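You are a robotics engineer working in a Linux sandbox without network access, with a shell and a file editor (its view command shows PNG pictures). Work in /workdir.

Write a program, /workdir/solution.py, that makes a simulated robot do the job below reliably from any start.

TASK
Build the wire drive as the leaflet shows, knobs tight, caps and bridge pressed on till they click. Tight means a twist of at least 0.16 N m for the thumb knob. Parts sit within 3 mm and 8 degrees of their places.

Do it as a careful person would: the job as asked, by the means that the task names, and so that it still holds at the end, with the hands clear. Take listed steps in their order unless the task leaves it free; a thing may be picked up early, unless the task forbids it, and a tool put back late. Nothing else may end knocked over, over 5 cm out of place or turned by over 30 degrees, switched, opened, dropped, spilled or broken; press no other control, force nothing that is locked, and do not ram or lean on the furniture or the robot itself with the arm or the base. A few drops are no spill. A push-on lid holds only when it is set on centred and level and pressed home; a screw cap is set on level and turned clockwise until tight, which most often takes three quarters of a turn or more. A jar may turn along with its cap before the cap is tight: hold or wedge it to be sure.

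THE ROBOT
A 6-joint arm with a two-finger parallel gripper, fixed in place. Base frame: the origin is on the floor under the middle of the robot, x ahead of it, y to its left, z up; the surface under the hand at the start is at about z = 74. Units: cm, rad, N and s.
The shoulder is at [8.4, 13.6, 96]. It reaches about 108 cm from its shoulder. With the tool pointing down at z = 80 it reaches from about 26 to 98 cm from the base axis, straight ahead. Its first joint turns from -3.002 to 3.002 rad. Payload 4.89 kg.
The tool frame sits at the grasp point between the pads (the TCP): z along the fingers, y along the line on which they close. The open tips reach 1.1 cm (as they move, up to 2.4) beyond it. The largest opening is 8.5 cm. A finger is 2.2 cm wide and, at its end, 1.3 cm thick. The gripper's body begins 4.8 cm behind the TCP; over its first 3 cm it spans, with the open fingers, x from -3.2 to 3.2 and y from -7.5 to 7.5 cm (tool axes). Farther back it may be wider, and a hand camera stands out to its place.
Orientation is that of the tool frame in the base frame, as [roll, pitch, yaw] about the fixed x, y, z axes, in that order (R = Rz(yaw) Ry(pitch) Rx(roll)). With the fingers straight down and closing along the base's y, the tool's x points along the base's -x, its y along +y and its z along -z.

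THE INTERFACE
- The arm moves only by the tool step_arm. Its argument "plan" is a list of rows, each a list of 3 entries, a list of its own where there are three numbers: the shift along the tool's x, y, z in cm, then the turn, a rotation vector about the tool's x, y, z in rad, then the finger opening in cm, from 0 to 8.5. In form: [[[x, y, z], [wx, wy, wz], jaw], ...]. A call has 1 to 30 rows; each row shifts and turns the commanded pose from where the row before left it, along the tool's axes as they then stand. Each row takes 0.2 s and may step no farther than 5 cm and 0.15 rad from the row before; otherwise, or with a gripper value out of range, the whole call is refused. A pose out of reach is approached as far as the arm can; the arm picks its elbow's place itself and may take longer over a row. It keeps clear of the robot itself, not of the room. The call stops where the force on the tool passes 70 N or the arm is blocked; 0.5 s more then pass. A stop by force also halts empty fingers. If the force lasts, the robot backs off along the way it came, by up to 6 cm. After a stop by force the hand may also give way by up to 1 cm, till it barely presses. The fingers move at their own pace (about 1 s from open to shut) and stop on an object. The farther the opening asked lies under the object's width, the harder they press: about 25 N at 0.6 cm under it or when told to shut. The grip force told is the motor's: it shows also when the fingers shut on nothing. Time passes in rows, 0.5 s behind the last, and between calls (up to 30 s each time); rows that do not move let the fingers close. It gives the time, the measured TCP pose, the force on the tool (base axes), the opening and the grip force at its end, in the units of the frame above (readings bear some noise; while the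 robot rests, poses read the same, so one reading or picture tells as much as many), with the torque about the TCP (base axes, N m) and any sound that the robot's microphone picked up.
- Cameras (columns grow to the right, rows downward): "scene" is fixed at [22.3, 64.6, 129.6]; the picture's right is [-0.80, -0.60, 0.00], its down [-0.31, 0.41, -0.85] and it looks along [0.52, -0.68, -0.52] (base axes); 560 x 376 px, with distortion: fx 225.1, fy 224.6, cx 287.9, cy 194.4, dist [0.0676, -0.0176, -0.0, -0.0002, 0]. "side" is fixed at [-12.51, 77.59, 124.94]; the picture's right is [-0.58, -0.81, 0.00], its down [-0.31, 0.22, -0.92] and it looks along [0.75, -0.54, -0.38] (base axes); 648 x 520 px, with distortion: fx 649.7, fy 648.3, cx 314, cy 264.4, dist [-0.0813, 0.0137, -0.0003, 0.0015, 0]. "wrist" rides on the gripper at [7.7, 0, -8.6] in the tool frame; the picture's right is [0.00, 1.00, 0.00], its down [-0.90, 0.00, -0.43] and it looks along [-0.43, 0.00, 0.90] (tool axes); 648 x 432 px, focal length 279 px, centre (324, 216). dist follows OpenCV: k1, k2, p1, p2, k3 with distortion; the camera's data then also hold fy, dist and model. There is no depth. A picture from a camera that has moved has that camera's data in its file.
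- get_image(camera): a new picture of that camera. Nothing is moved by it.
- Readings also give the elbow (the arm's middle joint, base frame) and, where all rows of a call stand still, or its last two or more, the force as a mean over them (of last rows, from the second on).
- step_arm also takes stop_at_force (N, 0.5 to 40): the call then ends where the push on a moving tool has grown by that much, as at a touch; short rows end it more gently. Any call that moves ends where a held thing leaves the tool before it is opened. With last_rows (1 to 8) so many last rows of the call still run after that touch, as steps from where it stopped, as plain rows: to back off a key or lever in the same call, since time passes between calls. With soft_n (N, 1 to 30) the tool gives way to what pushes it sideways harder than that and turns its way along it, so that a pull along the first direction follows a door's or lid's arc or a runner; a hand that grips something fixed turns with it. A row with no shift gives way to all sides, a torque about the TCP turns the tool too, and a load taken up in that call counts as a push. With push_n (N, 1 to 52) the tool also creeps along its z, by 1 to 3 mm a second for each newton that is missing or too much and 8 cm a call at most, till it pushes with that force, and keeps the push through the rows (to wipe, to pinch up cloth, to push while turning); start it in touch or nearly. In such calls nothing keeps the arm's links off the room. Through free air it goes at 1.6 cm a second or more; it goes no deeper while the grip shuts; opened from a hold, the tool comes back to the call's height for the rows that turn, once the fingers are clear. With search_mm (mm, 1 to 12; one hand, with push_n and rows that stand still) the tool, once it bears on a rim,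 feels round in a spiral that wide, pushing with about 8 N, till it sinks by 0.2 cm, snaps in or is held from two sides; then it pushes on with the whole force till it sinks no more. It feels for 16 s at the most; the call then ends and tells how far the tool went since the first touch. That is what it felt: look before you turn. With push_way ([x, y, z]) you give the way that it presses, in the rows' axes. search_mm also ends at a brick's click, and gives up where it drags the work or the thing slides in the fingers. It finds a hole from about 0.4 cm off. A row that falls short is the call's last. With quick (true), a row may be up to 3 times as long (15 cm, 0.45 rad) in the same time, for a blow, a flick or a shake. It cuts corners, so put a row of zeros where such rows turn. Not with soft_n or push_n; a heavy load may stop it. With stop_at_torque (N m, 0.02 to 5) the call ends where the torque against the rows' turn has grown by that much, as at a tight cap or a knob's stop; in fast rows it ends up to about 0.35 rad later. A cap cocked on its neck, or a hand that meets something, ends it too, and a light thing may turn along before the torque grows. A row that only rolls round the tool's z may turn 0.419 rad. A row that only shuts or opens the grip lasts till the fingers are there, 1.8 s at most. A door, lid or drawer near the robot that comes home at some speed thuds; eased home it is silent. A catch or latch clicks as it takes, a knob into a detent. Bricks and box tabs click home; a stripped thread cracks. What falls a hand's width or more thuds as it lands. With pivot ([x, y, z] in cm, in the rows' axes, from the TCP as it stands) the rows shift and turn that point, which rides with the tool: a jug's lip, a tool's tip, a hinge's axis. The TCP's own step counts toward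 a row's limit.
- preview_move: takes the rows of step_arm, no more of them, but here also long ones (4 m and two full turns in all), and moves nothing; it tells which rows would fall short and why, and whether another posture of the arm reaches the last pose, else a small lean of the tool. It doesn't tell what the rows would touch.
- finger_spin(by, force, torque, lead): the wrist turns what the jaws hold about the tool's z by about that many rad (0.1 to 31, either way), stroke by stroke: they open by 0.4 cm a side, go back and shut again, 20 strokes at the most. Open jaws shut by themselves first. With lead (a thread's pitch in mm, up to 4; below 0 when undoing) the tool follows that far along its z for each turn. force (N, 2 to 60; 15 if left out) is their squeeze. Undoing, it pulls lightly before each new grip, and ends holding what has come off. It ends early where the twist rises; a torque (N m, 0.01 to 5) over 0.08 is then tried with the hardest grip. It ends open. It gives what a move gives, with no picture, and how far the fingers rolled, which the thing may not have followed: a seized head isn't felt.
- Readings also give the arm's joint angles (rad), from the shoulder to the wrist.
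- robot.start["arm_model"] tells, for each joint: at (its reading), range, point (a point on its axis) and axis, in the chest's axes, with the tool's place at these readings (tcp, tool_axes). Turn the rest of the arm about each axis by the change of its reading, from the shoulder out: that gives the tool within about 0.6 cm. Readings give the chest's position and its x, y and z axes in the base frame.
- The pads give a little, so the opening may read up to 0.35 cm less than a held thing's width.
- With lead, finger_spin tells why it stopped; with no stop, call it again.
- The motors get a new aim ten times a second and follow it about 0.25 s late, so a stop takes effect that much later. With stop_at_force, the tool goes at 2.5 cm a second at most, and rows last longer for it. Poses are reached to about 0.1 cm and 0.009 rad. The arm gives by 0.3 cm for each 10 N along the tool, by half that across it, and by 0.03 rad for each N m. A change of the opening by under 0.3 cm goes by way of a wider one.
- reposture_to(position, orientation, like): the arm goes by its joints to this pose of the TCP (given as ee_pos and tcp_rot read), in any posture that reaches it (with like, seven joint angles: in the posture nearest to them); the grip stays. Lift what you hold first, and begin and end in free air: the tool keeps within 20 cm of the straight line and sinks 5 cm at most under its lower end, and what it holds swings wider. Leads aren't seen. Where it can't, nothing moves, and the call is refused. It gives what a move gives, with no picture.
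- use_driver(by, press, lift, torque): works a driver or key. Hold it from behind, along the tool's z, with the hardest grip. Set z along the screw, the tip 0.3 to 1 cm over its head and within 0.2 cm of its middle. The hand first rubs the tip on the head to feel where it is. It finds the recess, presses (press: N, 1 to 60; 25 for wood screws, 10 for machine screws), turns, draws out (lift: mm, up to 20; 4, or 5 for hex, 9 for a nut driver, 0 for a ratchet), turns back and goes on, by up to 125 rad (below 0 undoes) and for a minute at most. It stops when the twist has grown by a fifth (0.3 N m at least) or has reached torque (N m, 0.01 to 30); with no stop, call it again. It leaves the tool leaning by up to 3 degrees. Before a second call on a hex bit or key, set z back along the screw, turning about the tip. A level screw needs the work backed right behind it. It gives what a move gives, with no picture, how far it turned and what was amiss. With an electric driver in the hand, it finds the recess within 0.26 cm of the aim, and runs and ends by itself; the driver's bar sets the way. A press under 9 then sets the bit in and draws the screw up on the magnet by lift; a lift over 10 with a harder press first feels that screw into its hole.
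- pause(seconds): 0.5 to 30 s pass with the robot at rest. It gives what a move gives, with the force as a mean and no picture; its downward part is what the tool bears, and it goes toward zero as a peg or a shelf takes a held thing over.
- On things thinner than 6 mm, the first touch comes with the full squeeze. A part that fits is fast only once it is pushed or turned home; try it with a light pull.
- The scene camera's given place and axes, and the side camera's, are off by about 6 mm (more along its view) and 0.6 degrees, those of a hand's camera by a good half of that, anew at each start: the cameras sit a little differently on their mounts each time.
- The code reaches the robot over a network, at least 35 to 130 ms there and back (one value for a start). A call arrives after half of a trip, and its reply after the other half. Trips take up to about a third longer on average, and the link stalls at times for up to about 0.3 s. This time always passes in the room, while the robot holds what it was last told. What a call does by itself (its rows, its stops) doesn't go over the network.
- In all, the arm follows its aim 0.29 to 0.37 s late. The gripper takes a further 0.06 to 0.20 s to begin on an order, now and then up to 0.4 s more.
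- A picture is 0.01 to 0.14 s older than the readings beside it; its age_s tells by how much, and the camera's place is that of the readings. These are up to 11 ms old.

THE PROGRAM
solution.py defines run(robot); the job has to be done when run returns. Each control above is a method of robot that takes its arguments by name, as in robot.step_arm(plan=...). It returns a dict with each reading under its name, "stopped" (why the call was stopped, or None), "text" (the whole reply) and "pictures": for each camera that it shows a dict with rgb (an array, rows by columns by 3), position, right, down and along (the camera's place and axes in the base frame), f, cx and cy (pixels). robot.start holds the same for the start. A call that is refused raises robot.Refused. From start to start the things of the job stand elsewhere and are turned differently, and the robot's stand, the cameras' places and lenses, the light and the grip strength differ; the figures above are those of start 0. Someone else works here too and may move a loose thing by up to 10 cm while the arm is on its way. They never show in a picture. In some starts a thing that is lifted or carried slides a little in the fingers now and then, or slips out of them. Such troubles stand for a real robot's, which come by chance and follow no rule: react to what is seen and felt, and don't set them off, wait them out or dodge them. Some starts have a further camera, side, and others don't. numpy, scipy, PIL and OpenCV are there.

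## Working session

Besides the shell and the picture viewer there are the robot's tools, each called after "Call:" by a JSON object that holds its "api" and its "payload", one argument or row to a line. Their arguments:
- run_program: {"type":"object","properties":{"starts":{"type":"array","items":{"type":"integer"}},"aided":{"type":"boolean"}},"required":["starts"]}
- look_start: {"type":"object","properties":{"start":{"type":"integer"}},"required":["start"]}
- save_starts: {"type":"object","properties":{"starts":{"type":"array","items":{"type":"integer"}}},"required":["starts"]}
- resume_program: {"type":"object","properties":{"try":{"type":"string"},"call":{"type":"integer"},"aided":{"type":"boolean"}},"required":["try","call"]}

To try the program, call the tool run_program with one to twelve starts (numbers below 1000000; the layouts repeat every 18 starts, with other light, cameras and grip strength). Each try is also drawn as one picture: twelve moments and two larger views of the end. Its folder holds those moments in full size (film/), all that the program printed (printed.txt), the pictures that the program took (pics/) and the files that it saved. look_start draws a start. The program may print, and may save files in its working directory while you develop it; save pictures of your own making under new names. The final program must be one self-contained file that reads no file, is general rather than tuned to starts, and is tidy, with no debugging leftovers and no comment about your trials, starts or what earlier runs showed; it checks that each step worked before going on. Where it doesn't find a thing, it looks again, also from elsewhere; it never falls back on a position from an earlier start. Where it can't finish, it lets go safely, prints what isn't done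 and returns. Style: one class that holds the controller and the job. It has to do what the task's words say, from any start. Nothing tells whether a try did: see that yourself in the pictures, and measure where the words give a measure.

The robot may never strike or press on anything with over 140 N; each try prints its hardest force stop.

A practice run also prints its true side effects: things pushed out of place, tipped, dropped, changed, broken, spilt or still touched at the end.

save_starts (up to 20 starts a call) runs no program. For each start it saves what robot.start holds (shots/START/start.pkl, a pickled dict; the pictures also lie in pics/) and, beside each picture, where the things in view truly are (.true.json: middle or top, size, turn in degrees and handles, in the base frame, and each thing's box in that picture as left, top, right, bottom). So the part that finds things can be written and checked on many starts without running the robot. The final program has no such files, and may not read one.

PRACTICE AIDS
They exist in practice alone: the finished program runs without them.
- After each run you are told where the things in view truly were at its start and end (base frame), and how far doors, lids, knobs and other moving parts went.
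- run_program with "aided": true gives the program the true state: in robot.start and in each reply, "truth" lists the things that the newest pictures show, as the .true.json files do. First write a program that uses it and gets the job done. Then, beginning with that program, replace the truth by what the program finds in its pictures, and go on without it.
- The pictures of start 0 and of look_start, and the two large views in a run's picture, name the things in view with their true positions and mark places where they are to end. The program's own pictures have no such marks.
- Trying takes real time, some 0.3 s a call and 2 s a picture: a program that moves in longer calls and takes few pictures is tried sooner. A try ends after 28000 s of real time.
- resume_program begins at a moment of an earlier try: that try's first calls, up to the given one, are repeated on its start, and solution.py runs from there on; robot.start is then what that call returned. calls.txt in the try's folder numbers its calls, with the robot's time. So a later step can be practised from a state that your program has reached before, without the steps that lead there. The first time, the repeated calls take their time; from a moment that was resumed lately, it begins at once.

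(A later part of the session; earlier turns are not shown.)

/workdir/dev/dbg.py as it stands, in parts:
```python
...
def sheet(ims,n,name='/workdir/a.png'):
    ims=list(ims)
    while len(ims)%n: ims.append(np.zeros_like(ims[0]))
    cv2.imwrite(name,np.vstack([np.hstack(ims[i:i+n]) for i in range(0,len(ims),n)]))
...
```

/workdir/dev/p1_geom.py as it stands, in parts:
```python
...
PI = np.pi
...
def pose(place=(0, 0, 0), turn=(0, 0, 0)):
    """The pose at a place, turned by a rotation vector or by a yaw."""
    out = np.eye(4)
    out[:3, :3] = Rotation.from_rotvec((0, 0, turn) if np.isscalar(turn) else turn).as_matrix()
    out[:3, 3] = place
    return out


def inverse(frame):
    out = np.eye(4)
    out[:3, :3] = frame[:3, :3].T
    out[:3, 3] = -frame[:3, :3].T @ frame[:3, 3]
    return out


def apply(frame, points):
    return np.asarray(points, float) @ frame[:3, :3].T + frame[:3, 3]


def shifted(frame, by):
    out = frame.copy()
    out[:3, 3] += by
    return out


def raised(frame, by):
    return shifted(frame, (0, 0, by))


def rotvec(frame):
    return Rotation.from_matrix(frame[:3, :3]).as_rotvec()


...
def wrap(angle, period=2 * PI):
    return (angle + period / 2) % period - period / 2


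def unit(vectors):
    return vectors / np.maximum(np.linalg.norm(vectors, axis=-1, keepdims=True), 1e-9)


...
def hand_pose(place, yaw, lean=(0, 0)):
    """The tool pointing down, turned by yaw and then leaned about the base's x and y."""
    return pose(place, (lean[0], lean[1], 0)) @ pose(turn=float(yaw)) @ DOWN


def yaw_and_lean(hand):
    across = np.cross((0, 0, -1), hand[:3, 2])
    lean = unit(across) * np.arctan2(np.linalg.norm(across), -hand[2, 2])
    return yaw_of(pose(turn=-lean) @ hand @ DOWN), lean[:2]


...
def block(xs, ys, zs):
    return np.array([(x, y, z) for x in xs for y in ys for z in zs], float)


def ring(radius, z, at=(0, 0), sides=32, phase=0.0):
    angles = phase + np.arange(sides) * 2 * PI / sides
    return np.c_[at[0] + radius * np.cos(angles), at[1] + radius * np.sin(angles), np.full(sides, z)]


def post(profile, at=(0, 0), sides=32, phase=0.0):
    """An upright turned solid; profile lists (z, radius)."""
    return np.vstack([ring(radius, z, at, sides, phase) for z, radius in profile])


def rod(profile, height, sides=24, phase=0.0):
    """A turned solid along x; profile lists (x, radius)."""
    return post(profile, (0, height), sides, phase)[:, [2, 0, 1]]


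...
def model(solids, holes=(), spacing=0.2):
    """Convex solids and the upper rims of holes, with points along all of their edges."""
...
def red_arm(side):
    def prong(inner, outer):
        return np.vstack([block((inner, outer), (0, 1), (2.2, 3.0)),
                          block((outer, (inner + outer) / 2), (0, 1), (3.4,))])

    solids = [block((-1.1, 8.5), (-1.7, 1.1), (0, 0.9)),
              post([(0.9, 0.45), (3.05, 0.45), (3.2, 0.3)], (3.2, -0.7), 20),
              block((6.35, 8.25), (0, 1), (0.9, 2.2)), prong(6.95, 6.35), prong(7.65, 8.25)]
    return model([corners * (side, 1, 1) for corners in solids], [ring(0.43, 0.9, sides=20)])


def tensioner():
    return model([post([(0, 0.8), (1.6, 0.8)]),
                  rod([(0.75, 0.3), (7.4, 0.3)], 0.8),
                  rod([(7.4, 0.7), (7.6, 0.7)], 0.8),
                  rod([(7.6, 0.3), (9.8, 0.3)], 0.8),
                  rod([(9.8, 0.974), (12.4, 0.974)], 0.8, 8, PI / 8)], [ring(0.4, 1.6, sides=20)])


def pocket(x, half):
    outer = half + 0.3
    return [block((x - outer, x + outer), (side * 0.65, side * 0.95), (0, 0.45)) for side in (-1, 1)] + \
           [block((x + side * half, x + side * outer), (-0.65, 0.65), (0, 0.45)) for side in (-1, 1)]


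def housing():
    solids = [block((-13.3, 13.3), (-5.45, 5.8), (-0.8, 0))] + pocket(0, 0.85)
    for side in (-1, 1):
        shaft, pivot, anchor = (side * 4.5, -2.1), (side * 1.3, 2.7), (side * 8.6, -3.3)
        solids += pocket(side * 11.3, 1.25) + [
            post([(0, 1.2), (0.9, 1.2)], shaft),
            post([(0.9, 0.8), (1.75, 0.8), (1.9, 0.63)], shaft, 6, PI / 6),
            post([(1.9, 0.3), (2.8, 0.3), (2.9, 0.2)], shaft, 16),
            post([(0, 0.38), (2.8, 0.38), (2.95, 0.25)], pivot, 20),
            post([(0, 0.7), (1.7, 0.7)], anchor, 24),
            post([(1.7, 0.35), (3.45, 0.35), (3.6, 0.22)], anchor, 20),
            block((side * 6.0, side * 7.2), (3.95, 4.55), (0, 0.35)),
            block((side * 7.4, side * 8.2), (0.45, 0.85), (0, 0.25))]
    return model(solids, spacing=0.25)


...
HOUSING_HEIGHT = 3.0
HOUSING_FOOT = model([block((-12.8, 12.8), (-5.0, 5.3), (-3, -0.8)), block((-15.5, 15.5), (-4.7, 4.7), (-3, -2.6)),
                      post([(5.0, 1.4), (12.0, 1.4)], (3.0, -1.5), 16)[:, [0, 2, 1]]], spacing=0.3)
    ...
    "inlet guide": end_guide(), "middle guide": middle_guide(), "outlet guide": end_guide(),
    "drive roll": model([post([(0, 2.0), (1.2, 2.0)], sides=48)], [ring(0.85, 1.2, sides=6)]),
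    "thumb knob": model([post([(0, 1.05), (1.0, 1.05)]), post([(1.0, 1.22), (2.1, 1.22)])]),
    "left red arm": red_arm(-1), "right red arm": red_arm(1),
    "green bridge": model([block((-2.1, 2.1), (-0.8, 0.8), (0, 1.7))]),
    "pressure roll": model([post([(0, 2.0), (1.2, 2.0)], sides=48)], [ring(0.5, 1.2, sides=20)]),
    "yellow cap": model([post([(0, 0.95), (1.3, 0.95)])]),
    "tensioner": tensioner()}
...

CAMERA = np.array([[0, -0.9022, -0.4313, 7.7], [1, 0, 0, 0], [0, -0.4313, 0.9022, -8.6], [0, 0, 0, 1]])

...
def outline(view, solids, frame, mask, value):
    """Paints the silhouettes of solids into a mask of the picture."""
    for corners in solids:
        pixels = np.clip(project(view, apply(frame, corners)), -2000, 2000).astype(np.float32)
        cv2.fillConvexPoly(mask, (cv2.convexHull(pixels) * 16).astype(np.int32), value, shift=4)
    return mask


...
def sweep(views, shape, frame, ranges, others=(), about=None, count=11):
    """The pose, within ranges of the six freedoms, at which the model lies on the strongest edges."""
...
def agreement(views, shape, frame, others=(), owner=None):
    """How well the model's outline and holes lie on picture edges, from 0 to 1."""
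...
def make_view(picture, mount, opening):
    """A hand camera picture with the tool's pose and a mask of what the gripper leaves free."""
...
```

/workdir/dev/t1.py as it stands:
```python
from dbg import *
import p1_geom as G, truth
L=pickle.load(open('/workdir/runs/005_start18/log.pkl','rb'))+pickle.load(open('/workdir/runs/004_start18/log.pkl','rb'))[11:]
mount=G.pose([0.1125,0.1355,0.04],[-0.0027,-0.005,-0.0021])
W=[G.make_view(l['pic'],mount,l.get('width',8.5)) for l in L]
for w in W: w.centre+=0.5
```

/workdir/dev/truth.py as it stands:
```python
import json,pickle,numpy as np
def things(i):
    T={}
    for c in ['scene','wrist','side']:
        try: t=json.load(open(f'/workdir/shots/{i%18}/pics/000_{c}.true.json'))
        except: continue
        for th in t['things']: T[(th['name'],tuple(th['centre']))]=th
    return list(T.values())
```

View /workdir/a.png

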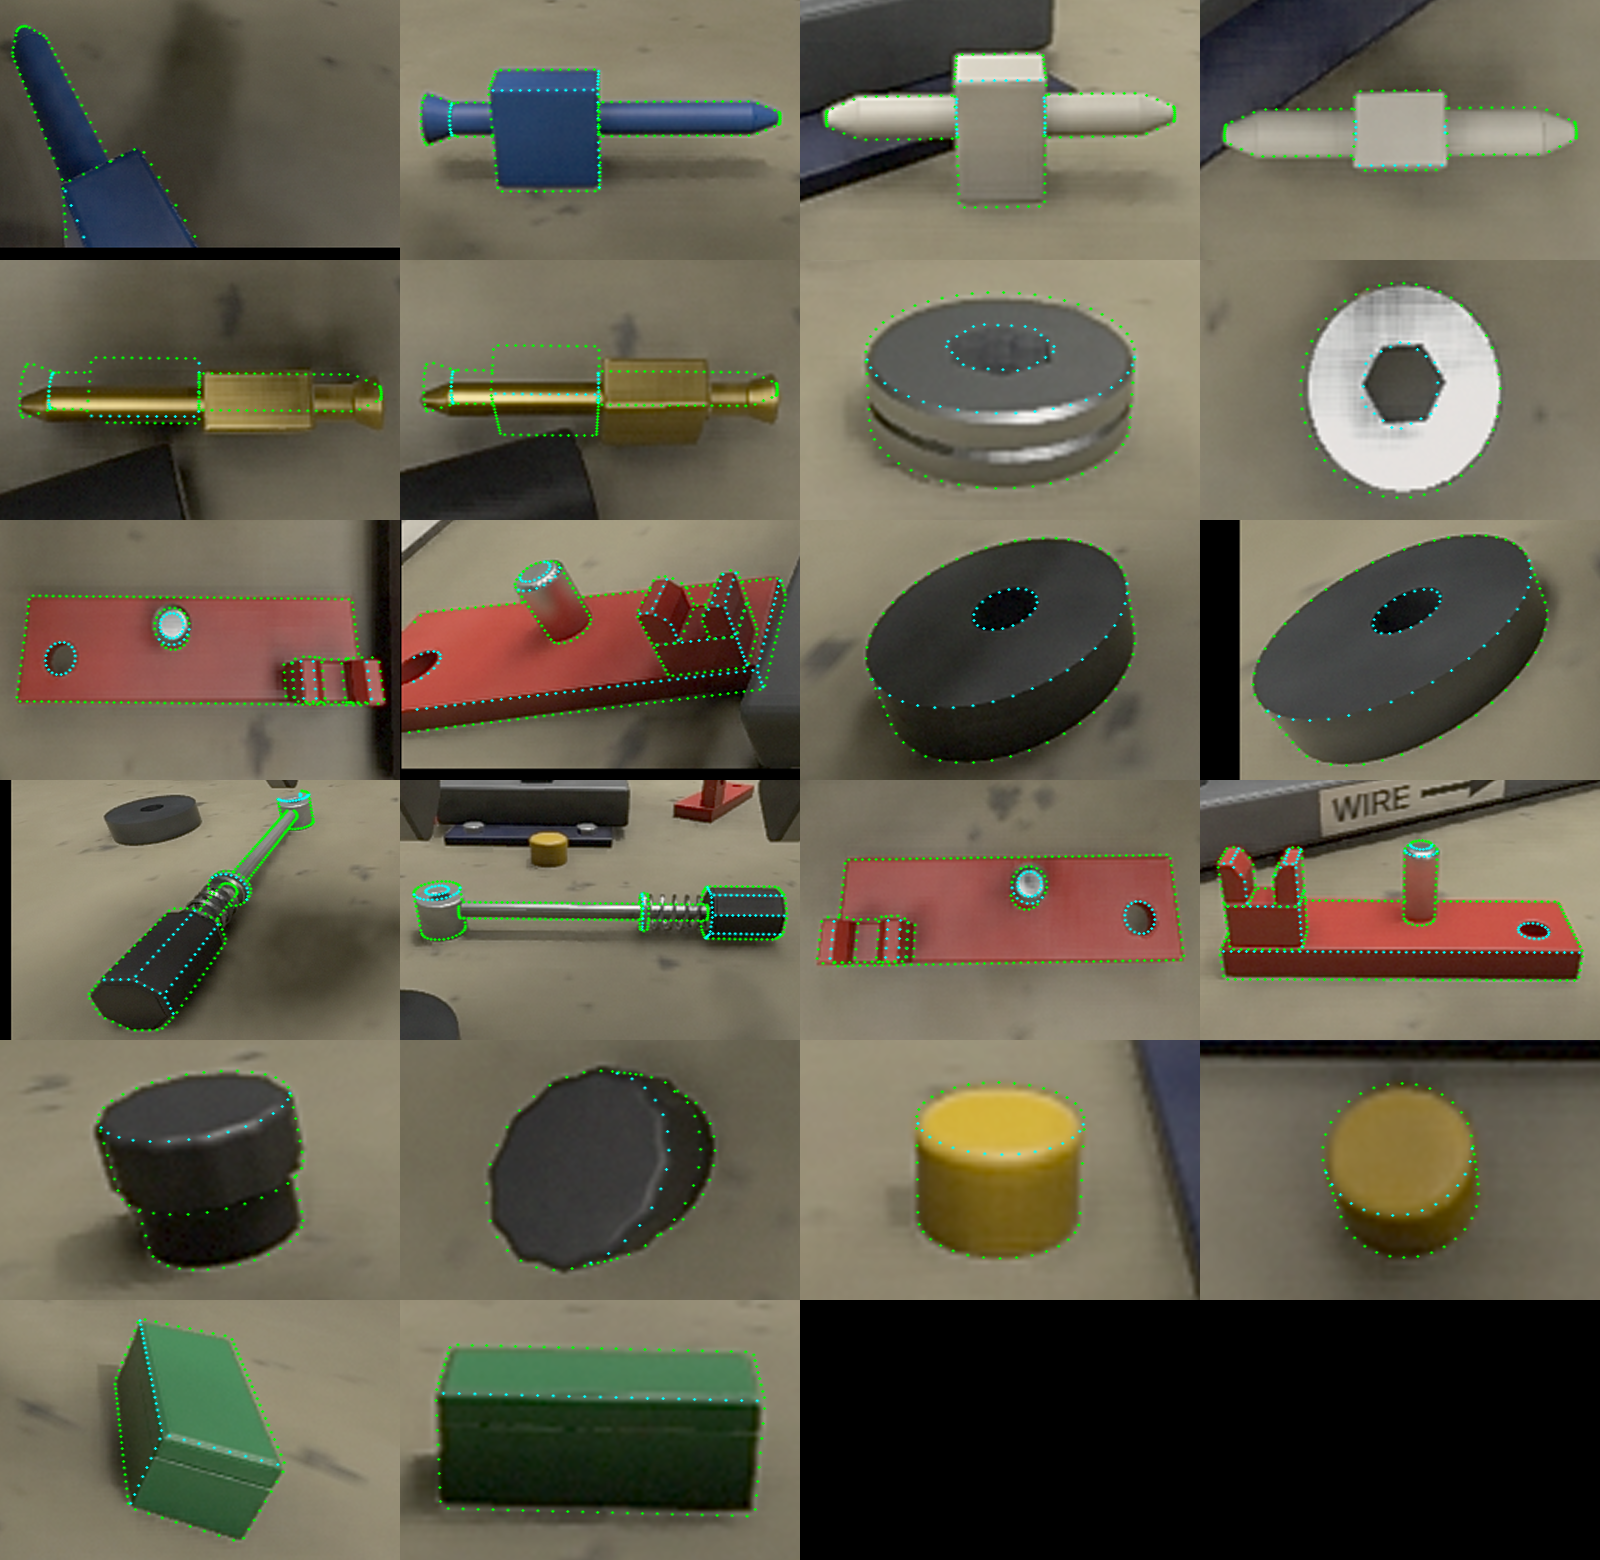

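```bash
cd /workdir/dev; python3 - <<'E'
s=open('p1_geom.py').read()
def rep(a,b):
    global s
    assert s.count(a)==1,(a,s.count(a)); s=s.replace(a,b)
rep('''block((inner, outer), (0, 1), (2.2, 3.0)),
                          block((outer, (inner + outer) / 2), (0, 1), (3.4,))''','''block((inner, outer), (0.05, 1.03), (2.23, 3.0)),
                          block((outer, (inner + outer) / 2), (0.05, 1.03), (3.38,))''')
rep('''block((-1.1, 8.5), (-1.7, 1.1), (0, 0.9)),
              post([(0.9, 0.45), (3.05, 0.45), (3.2, 0.3)], (3.2, -0.7), 20),
              block((6.35, 8.25), (0, 1), (0.9, 2.2)), prong(6.95, 6.35), prong(7.65, 8.25)]''','''block((-1.09, 8.49), (-1.69, 1.09), (0.03, 0.96)),
              post([(0.96, 0.47), (3.03, 0.47), (3.18, 0.32)], (3.2, -0.72), 20),
              block((6.36, 8.24), (0.05, 1.03), (0.96, 2.23)), prong(6.93, 6.36), prong(7.67, 8.24)]''')
rep("[ring(0.43, 0.9, sides=20)]","[ring(0.44, 0.96, sides=20)]")
rep('''rod([(0.75, 0.3), (7.4, 0.3)], 0.8),
                  rod([(7.4, 0.7), (7.6, 0.7)], 0.8),
                  rod([(7.6, 0.3), (9.8, 0.3)], 0.8),
                  rod([(9.8, 0.974), (12.4, 0.974)], 0.8, 8, PI / 8)]''','''rod([(0.75, 0.28), (7.35, 0.28)], 0.85),
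                  rod([(7.35, 0.7), (7.5, 0.7)], 0.85),
                  rod([(7.5, 0.28), (9.8, 0.28)], 0.85),
                  rod([(9.8, 0.96), (12.35, 0.96)], 0.85, 8, PI / 8)]''')
rep("outer = half + 0.3","outer = half + 0.27")
rep("(side * 0.65, side * 0.95), (0, 0.45))","(side * 0.67, side * 0.93), (0, 0.42))")
rep("(-0.65, 0.65), (0, 0.45))","(-0.67, 0.67), (0, 0.42))")
rep("solids = [block((-13.3, 13.3), (-5.45, 5.8), (-0.8, 0))] + pocket(0, 0.85)","solids = [block((-13.37, 13.37), (-5.5, 5.85), (-2.55, -0.06))] + pocket(0, 0.85)")
rep("(side * 1.3, 2.7), (side * 8.6, -3.3)","(side * 1.3, 2.72), (side * 8.6, -3.28)")
rep("pocket(side * 11.3, 1.25)","pocket(side * 11.26, 1.27)")
rep('''post([(0, 1.2), (0.9, 1.2)], shaft),
            post([(0.9, 0.8), (1.75, 0.8), (1.9, 0.63)], shaft, 6, PI / 6),
            post([(1.9, 0.3), (2.8, 0.3), (2.9, 0.2)], shaft, 16),
            post([(0, 0.38), (2.8, 0.38), (2.95, 0.25)], pivot, 20),
            post([(0, 0.7), (1.7, 0.7)], anchor, 24),''','''post([(0, 1.18), (0.96, 1.18)], shaft),
            post([(0.96, 0.79), (1.88, 0.79), (2.05, 0.62)], shaft, 6, PI / 6),
            post([(2.05, 0.3), (2.85, 0.3), (2.96, 0.2)], shaft, 16),
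            post([(0, 0.39), (2.82, 0.39), (2.97, 0.25)], pivot, 20),
            post([(0, 0.74), (1.7, 0.74)], anchor, 24),''')
rep("(3.95, 4.55), (0, 0.35)","(3.92, 4.52), (0, 0.45)")
rep("(0.45, 0.85), (0, 0.25)","(0.43, 0.9), (0, 0.33)")
rep("(side * 4.5, -2.1)","(side * 4.5, -2.11)")
rep("block((-12.8, 12.8), (-5.0, 5.3), (-3, -0.8)), block((-15.5, 15.5), (-4.7, 4.7), (-3, -2.6)),","block((-15.5, 15.5), (-4.6, 4.8), (-3, -2.55)),")
rep('model([post([(0, 2.0), (1.2, 2.0)], sides=48)], [ring(0.85, 1.2, sides=6)])','model([post([(0, 1.95), (1.2, 1.95)], sides=48)], [ring(0.83, 1.2, sides=6)])')
rep("post([(1.0, 1.22), (2.1, 1.22)])","post([(1.0, 1.23), (2.04, 1.23)])")
rep("block((-2.1, 2.1), (-0.8, 0.8), (0, 1.7))","block((-2.09, 2.09), (-0.79, 0.79), (0.03, 1.66))")
rep("[ring(0.5, 1.2, sides=20)]","[ring(0.52, 1.2, sides=20)]")
rep("post([(0, 0.95), (1.3, 0.95)])","post([(0, 0.94), (1.15, 0.94), (1.29, 0.8)])")
rep("CAMERA = np.array([[0, -0.9022, -0.4313, 7.7], [1, 0, 0, 0], [0, -0.4313, 0.9022, -8.6], [0, 0, 0, 1]])","CAMERA = np.array([[0, -0.9027, -0.4303, 7.69], [1, 0, 0, 0], [0, -0.4303, 0.9027, -8.56], [0, 0, 0, 1]])")
open('p1_geom.py','w').write(s)
E
python3 - <<'E'
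import sys; sys.path.insert(0,'/workdir/dev')
from t1 import *
M=[]
for l,w in zip(L,W):
    T=np.eye(4);T[:3,:3]=l['R'];T[:3,3]=l['p']; M.append(G.inverse(T)@w.told)
np.set_printoptions(precision=4)
print(np.mean(M,0),np.std(M,0))
for i in (0,1,2,5,18,36):
    d=pickle.load(open(f'/workdir/shots/{i}/start.pkl','rb'))
    T=np.eye(4);T[:3,:3]=G.Rotation.from_euler('xyz',d['tcp_rot']).as_matrix();T[:3,3]=d['ee_pos']
    print((G.inverse(T)@G.make_view(d['pictures']['wrist'],np.eye(4),8.5).told)[:3,2:].T.ravel())
E
```

```text
[[-0.0005 -0.9027 -0.4302  7.6898]
 [ 1.     -0.0004 -0.0001 -0.0062]
 [-0.0001 -0.4302  0.9027 -8.5582]
 [ 0.      0.      0.      1.    ]] [[0.0005 0.0003 0.0006 0.0221]
 [0.     0.0006 0.0008 0.0268]
 [0.0008 0.0006 0.0003 0.0218]
 [0.     0.     0.     0.    ]]
[-0.4296 -0.0015  0.903   7.683  -0.012  -8.5354]
[-0.4303  0.0003  0.9027  7.7     0.0566 -8.55  ]
[-0.4305  0.0021  0.9026  7.68   -0.0089 -8.53  ]
[-0.4296 -0.      0.903   7.68   -0.0395 -8.53  ]
[-0.4297 -0.0011  0.903   7.66   -0.0018 -8.56  ]
[-0.4313 -0.0014  0.9022  7.7    -0.0304 -8.53  ]
```

```bash
cd /workdir/dev; cat > p3_motion.py <<'E'


class Trouble(Exception):
    """A step that did not work out."""


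class WireDriveBuilder:
    """The arm's controller and the job."""

    def __init__(self, robot):
        self.robot = robot
        self.read(robot.start)
        self.aim = self.hand.copy()
        self.jaw = 8.5
        self.mount = np.eye(4)
        self.bench = 74.0
        self.measure_arm(robot.start)
        self.housing = None
        self.leaflet = None
        self.loose = []
        self.mounted = []
        self.held = None

    # ------------------------------------------------------------ the arm

    def measure_arm(self, start):
        """Takes the link lengths from the arm's model."""
        arm = start["arm_model"]
        points, across = np.array(arm["point"]), np.array(arm["axis"][1])
        along_tool = np.array(arm["axis"][6])
        wrist = points[6] + along_tool * ((points[5] - points[6]) @ along_tool)

        def link(a, b):
            return np.linalg.norm(b - a - across * ((b - a) @ across))

        self.arm = Record(base=points[0] + start["chest position"], offset=(wrist - points[0]) @ across,
                          plane=(points[4] - points[0]) @ across, upper=link(points[1], points[3]),
                          fore=link(points[3], points[4]), wrist=link(points[4], wrist),
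                          hand=np.linalg.norm(arm["tcp"] - wrist))

    def posture(self, hand):
        """The arm's first and last joint, its spare reach and the places of its wrist for a pose of the tool."""
        arm, along = self.arm, hand[:3, 2]
        wrist = hand[:3, 3] - arm.hand * along
        x, y, _ = wrist - arm.base
        swing = np.arctan2(y, x) - np.arcsin(min(1, arm.offset / np.hypot(x, y)))
        across = np.array([-np.sin(swing), np.cos(swing), 0])
        ahead = unit(np.cross(along, across))
        knee = wrist - arm.wrist * ahead
        stretch = np.linalg.norm(knee - arm.offset * across - arm.base)
        roll = np.arctan2(np.cross(-ahead, hand[:3, 0]) @ along, -ahead @ hand[:3, 0])
        return Record(swing=swing, roll=roll, spare=min(arm.upper + arm.fore - stretch, stretch - 14),
                      joints=np.array([wrist - 9 * -along, wrist, knee, knee - (arm.offset - arm.plane) * across]))

    def reachable(self, hand, spare=1.0):
        posture = self.posture(hand)
        return posture.spare > spare and abs(posture.roll) < 2.85

    def read(self, reply):
        self.reply = reply
        self.hand = pose(reply["ee_pos"], Rotation.from_euler("xyz", reply["tcp_rot"]).as_rotvec())
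        self.opening = reply["width"]
        return reply

    def send(self, rows, **options):
        """Runs rows and keeps track of the commanded pose, which the arm only approaches."""
        for first in range(0, len(rows), 30):
            self.read(self.robot.step_arm(plan=rows[first:first + 30], **options))
            if self.reply["stopped"]:
                break
        for shift, turn, _ in rows:
            self.aim = self.aim @ pose(shift, turn)
        astray = rotvec(self.hand @ inverse(self.aim))
        self.aim = pose(turn=astray * (0.3 if np.linalg.norm(astray) < 0.009 else 1)) @ self.aim
        self.aim[:3, 3] = self.hand[:3, 3]
        return self.reply

    def coordinates(self, hand):
        """Place, yaw and lean, with the yaw unwound to suit the last joint's range."""
        yaw, lean = yaw_and_lean(hand)
        posture = self.posture(hand)
        near = posture.swing - posture.roll
        return np.r_[hand[:3, 3], near + wrap(yaw - near), lean]

    def rows_through(self, goals, stride):
        rows, last, here = [], self.aim, self.coordinates(self.aim)
        for goal in goals:
            there = self.coordinates(goal)
            way = there - here
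            count = int(max(np.linalg.norm(way[:3]) / stride, (abs(way[3]) + np.linalg.norm(way[4:])) / 0.14)) + 1
            for step in range(1, count + 1):
                point = here + way * step / count
                hand = hand_pose(point[:3], point[3], point[4:])
                change = inverse(last) @ hand
                rows.append([change[:3, 3].tolist(), rotvec(change).tolist(), self.jaw])
                last = hand
            here = there
        return rows

    def still(self, count):
        return [[[0, 0, 0], [0, 0, 0], self.jaw]] * count

    def move(self, *goals, jaw=None, stride=4.8, rest=0, **options):
        if jaw is not None:
            self.jaw = float(np.clip(jaw, 0, 8.5))
        return self.send(self.rows_through(goals, stride) + self.still(rest), **options)

    def picture(self):
        return make_view(self.robot.get_image(camera="wrist")["pictures"]["wrist"], self.mount, self.opening)

    def viewpoint(self, target, distance, yaw, lean=(0, 0), row=130):
        """The pose of the tool that shows a target in the middle of that row of the picture."""
        hand = hand_pose((0, 0, 0), yaw, lean)
        return shifted(hand, np.array(target) - apply(hand @ CAMERA, distance * unit(np.array([0, (row - 216) / 279, 1]))))

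    def survey_poses(self):
        poses = []
        for radius, lean, bearings in ((74, 0.2, (-0.42, -0.03, 0.36, 0.75)), (50, 0.0, (0.85, 0.2, -0.45))):
            for bearing in bearings:
                out = np.array([np.cos(bearing), np.sin(bearing)])
                place = np.r_[self.arm.base[:2] + radius * out, self.bench + 33]
                poses.append(hand_pose(place, bearing, lean * out[::-1] * (1, -1)))
        return poses
E
cat > mk.sh <<'E'
#!/bin/bash
# mk.sh tailfile : solution.py = core + dev tail
cd /workdir/dev; cat p[1-8]_*.py > core.py; cat core.py "$@" > ../solution.py
E
chmod +x mk.sh; cat > tail_survey.py <<'E'

import pickle
def run(robot):
    b=WireDriveBuilder(robot); out=[]
    b.move(raised(b.hand,107-b.hand[2,3]),jaw=0)
    for h in b.survey_poses():
        b.move(h,rest=1); p=b.posture(h)
        print(np.round((inverse(h)@b.hand)[:3,3],2), round(p.swing,2),round(p.roll,2),round(p.spare,1),b.reply['joint angles'][::6],b.reply['stopped'])
        out.append((robot.get_image(camera='wrist')['pictures']['wrist'],b.opening))
    pickle.dump(out,open('survey.pkl','wb'))
E
./mk.sh tail_survey.py
```

```text
(no output)
```

Call:
{"api": "run_program", "payload": {
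  "starts": [12]
}}

```text
start 12: the program ran to its end; ended at 23 s after 15 calls; force stops 0; side effects: none; picture: runs/006_start12/film.png
truly, at the start (base frame, cm): inlet guide middle [92.2, 27.9, 75.3], turned 78.0 degrees; middle guide middle [85.3, -29.8, 75.3], turned 107.0 degrees; outlet guide middle [74.8, -11.6, 75.3], turned -117.0 degrees; drive roll middle [68.0, 18.0, 74.6], turned 17.0 degrees; left red arm middle [61.3, 21.7, 75.7], turned -86.0 degrees; pressure roll middle [94.4, 57.1, 74.6], turned 5.0 degrees; tensioner middle [58.6, 53.7, 74.9], turned -136.0 degrees; drive roll middle [64.5, -15.2, 74.6], turned 81.0 degrees; right red arm middle [89.2, 3.2, 75.7], turned 117.0 degrees; pressure roll middle [65.9, -25.9, 74.6], turned 59.0 degrees; tensioner middle [75.7, -27.9, 74.9], turned -40.0 degrees; thumb knob middle [85.5, 26.8, 75.0], turned -179.0 degrees; yellow cap middle [94.1, 43.6, 74.6], turned 108.0 degrees; thumb knob middle [87.6, -17.8, 75.0], turned -180.0 degrees; yellow cap middle [86.3, -8.6, 74.6], turned -12.0 degrees; green bridge middle [84.3, 42.7, 74.8], turned -73.0 degrees
truly, at the end (base frame, cm): inlet guide middle [92.2, 27.9, 75.3], turned 78.0 degrees; middle guide middle [85.3, -29.8, 75.3], turned 107.0 degrees; outlet guide middle [74.8, -11.6, 75.3], turned -117.0 degrees; drive roll middle [68.0, 18.0, 74.6], turned 17.0 degrees; left red arm middle [61.3, 21.7, 75.7], turned -86.0 degrees; pressure roll middle [94.4, 57.1, 74.6], turned 5.0 degrees; tensioner middle [58.6, 53.7, 74.9], turned -136.0 degrees; drive roll middle [64.5, -15.2, 74.6], turned 81.0 degrees; right red arm middle [89.2, 3.2, 75.7], turned 117.0 degrees; pressure roll middle [65.9, -25.9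, 74.6], turned 59.0 degrees; tensioner middle [75.7, -27.9, 74.9], turned -40.0 degrees; thumb knob middle [85.5, 26.8, 75.0], turned -179.0 degrees; yellow cap middle [94.1, 43.6, 74.6], turned 108.0 degrees; thumb knob middle [87.6, -17.8, 75.0], turned -180.0 degrees; yellow cap middle [86.3, -8.6, 74.6], turned -12.0 degrees; green bridge middle [84.3, 42.7, 74.8], turned -73.0 degrees
[ 0.03 -0.15  0.27] -0.61 -0.19 15.0 [-0.616, -0.192] None
[ 0.01 -0.16 -0.34] -0.22 -0.19 15.0 [-0.227, -0.19] None
[-0.21  0.17 -0.02] 0.17 -0.19 15.0 [0.169, -0.183] None
[-0.03 -0.29  0.06] 0.56 -0.19 15.0 [0.552, -0.194] None
[0.17 0.09 0.12] 0.58 -0.27 29.8 [0.581, -0.271] None
[ 0.12  0.01 -0.13] -0.07 -0.27 29.8 [-0.072, -0.274] None
[-0.17  0.29 -0.04] -0.72 -0.27 29.8 [-0.712, -0.267] None
```

```bash
cd /workdir/dev; cat > p2_find.py <<'E'


# ---------------------------------------------------------------- finding things

def ramp(values, low, high):
    return np.clip((values - low) / (high - low), 0, 1)


def tones(image):
    """Brightness, redness and blueness on a log scale."""
    red, green, blue = np.log(cv2.GaussianBlur(image, (0, 0), 0.7) + 8).transpose(2, 0, 1)
    return np.dstack([(red + 2 * green + blue) / 4, red - green, blue - green])


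def bench_tone(views):
    pixels = np.vstack([tones(view.image)[view.free > 0][::17] for view in views])
    return np.median(pixels[pixels[:, 2] < np.median(pixels[:, 2])], axis=0)


def contrast(view, bench):
    """The picture's tones less those of the bare bench round about."""
    tone = tones(view.image)
    bare = (np.abs(tone - bench) < (0.9, 0.08, 0.13)).all(2) & (view.free > 0)
    small = cv2.resize(np.dstack([tone, np.ones(bare.shape)]).astype(np.float32) * bare[..., None], None,
                       fx=0.25, fy=0.25, interpolation=cv2.INTER_AREA)
    small = cv2.GaussianBlur(small, (0, 0), 4) + 0.05 * cv2.GaussianBlur(small, (0, 0), 15)
    ground = (small[..., :3] + 1e-3 * bench) / (small[..., 3:] + 1e-3)
    return tone - cv2.resize(ground.astype(np.float32), bare.shape[::-1])
E
cat > t4.py <<'E'
from dbg import *
import truth,os,glob
os.system('./mk.sh /dev/null; cp /workdir/runs/006_start12/solution.py /workdir/solution.py')
import core as G
def start_pose(t,z=74):
    s=G.SHAPES[t['name']]; yaw=np.radians(t['yaw'])+(np.pi/2 if t['name']=='tensioner' else 0)
    c=(s.corners.min(0)+s.corners.max(0))/2
    return G.pose([*t['centre'][:2],z],float(yaw))@G.pose([-c[0],-c[1],0])
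if __name__=='__main__':
  S={}
  for p in glob.glob('/workdir/shots/*/start.pkl'):
    i=int(p.split('/')[-2]); d=pickle.load(open(p,'rb')); v=G.make_view(d['pictures']['wrist'],np.eye(4),8.5)
    g=np.stack(np.meshgrid(np.arange(648.),np.arange(432.)),-1); r=np.dstack([(g-v.centre)/v.focal,np.ones((432,648))])@v.camera[:3,:3].T
    X=v.camera[:3,3]+r*((74-v.camera[2,3])/r[...,2:]); v.free[(X[...,0]<40)|(X[...,1]<-35)|(X[...,1]>70)]=0
    bt=G.bench_tone([v]); C=G.contrast(v,bt); allm=np.zeros((432,648),np.uint8)
    S.setdefault('bench',[]).append(bt[None])
    for t in truth.things(i):
        F=start_pose(t); s=G.SHAPES[t['name']]
        F=G.sweep([v],s,F,[0.6,0.6,0,0,0,0])
        if G.agreement([v],s,F)<0.4: continue
        m=G.outline(v,s.solids,F,np.zeros((432,648),np.uint8),1); m=cv2.erode(m,np.ones((3,3),np.uint8))&v.free
        if m.sum()>20: S.setdefault(t['name'],[]).append(C[m>0]); 
  for n,l in S.items():
    a=np.array([np.median(x,0) for x in l])
    print(n,len(l),'lum',np.percentile(a[:,0],[0,10,50,90,100]).round(2),'red',np.percentile(a[:,1],[0,10,50,90,100]).round(2),'blue',np.percentile(a[:,2],[0,10,50,90,100]).round(2))
  V=[G.make_view(p,np.eye(4),o) for p,o in pickle.load(open('/workdir/runs/006_start12/survey.pkl','rb'))]
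  bt=G.bench_tone(V); print(bt)
  sheet([np.clip(128+G.contrast(v,bt)[:340]*[100,200,300],0,255).astype(np.uint8)[:,:,[2,0,1]][::-1,::-1] for v in V[:3]]+[v.image[:340].astype(np.uint8)[::-1,::-1,::-1] for v in V],3)
E
python3 t4.py
```

```text
bench 24 lum [3.93 4.77 4.91 5.08 5.22] red [0.   0.02 0.05 0.11 0.14] blue [-0.32 -0.29 -0.25 -0.2  -0.17]
drive roll 34 lum [-0.74 -0.5  -0.21  0.53  0.78] red [-0.07 -0.07 -0.06 -0.04 -0.01] blue [0.02 0.16 0.19 0.22 0.24]
left red arm 17 lum [-1.03 -0.75 -0.62 -0.48 -0.1 ] red [0.53 0.93 1.07 1.1  1.16] blue [-0.03  0.04  0.06  0.1   0.13]
pressure roll 28 lum [-1.04 -1.01 -0.83 -0.3   0.  ] red [-0.09 -0.09 -0.07 -0.06 -0.04] blue [0.13 0.2  0.23 0.24 0.25]
tensioner 36 lum [-0.85 -0.57 -0.39 -0.1   0.09] red [-0.06 -0.06 -0.05 -0.04 -0.01] blue [0.02 0.11 0.18 0.21 0.22]
thumb knob 30 lum [-1.24 -1.   -0.79 -0.37 -0.24] red [-0.06 -0.05 -0.04 -0.02 -0.01] blue [0.07 0.1  0.16 0.19 0.22]
inlet guide 12 lum [-0.63 -0.57 -0.3  -0.15 -0.08] red [-0.52 -0.5  -0.41 -0.28 -0.27] blue [0.64 0.66 0.78 0.83 0.84]
middle guide 11 lum [-0.44  0.35  0.41  0.5   0.53] red [-0.05 -0.05 -0.03 -0.02 -0.  ] blue [0.04 0.11 0.13 0.16 0.17]
outlet guide 13 lum [-0.64 -0.5  -0.29 -0.01  0.31] red [-0.06  0.07  0.12  0.13  0.14] blue [-0.47 -0.47 -0.43 -0.32 -0.01]
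right red arm 17 lum [-1.03 -0.62 -0.36 -0.14 -0.14] red [0.57 0.62 0.91 1.05 1.12] blue [-0.06  0.03  0.12  0.13  0.16]
yellow cap 29 lum [-0.15 -0.01  0.1   0.16  0.18] red [-0.01  0.09  0.15  0.17  0.19] blue [-0.93 -0.87 -0.69 -0.54 -0.17]
green bridge 15 lum [-0.93 -0.44 -0.26 -0.19 -0.01] red [-0.78 -0.74 -0.68 -0.53 -0.46] blue [-0.32 -0.31 -0.28 -0.22 -0.13]
[ 4.905  0.068 -0.238]
```

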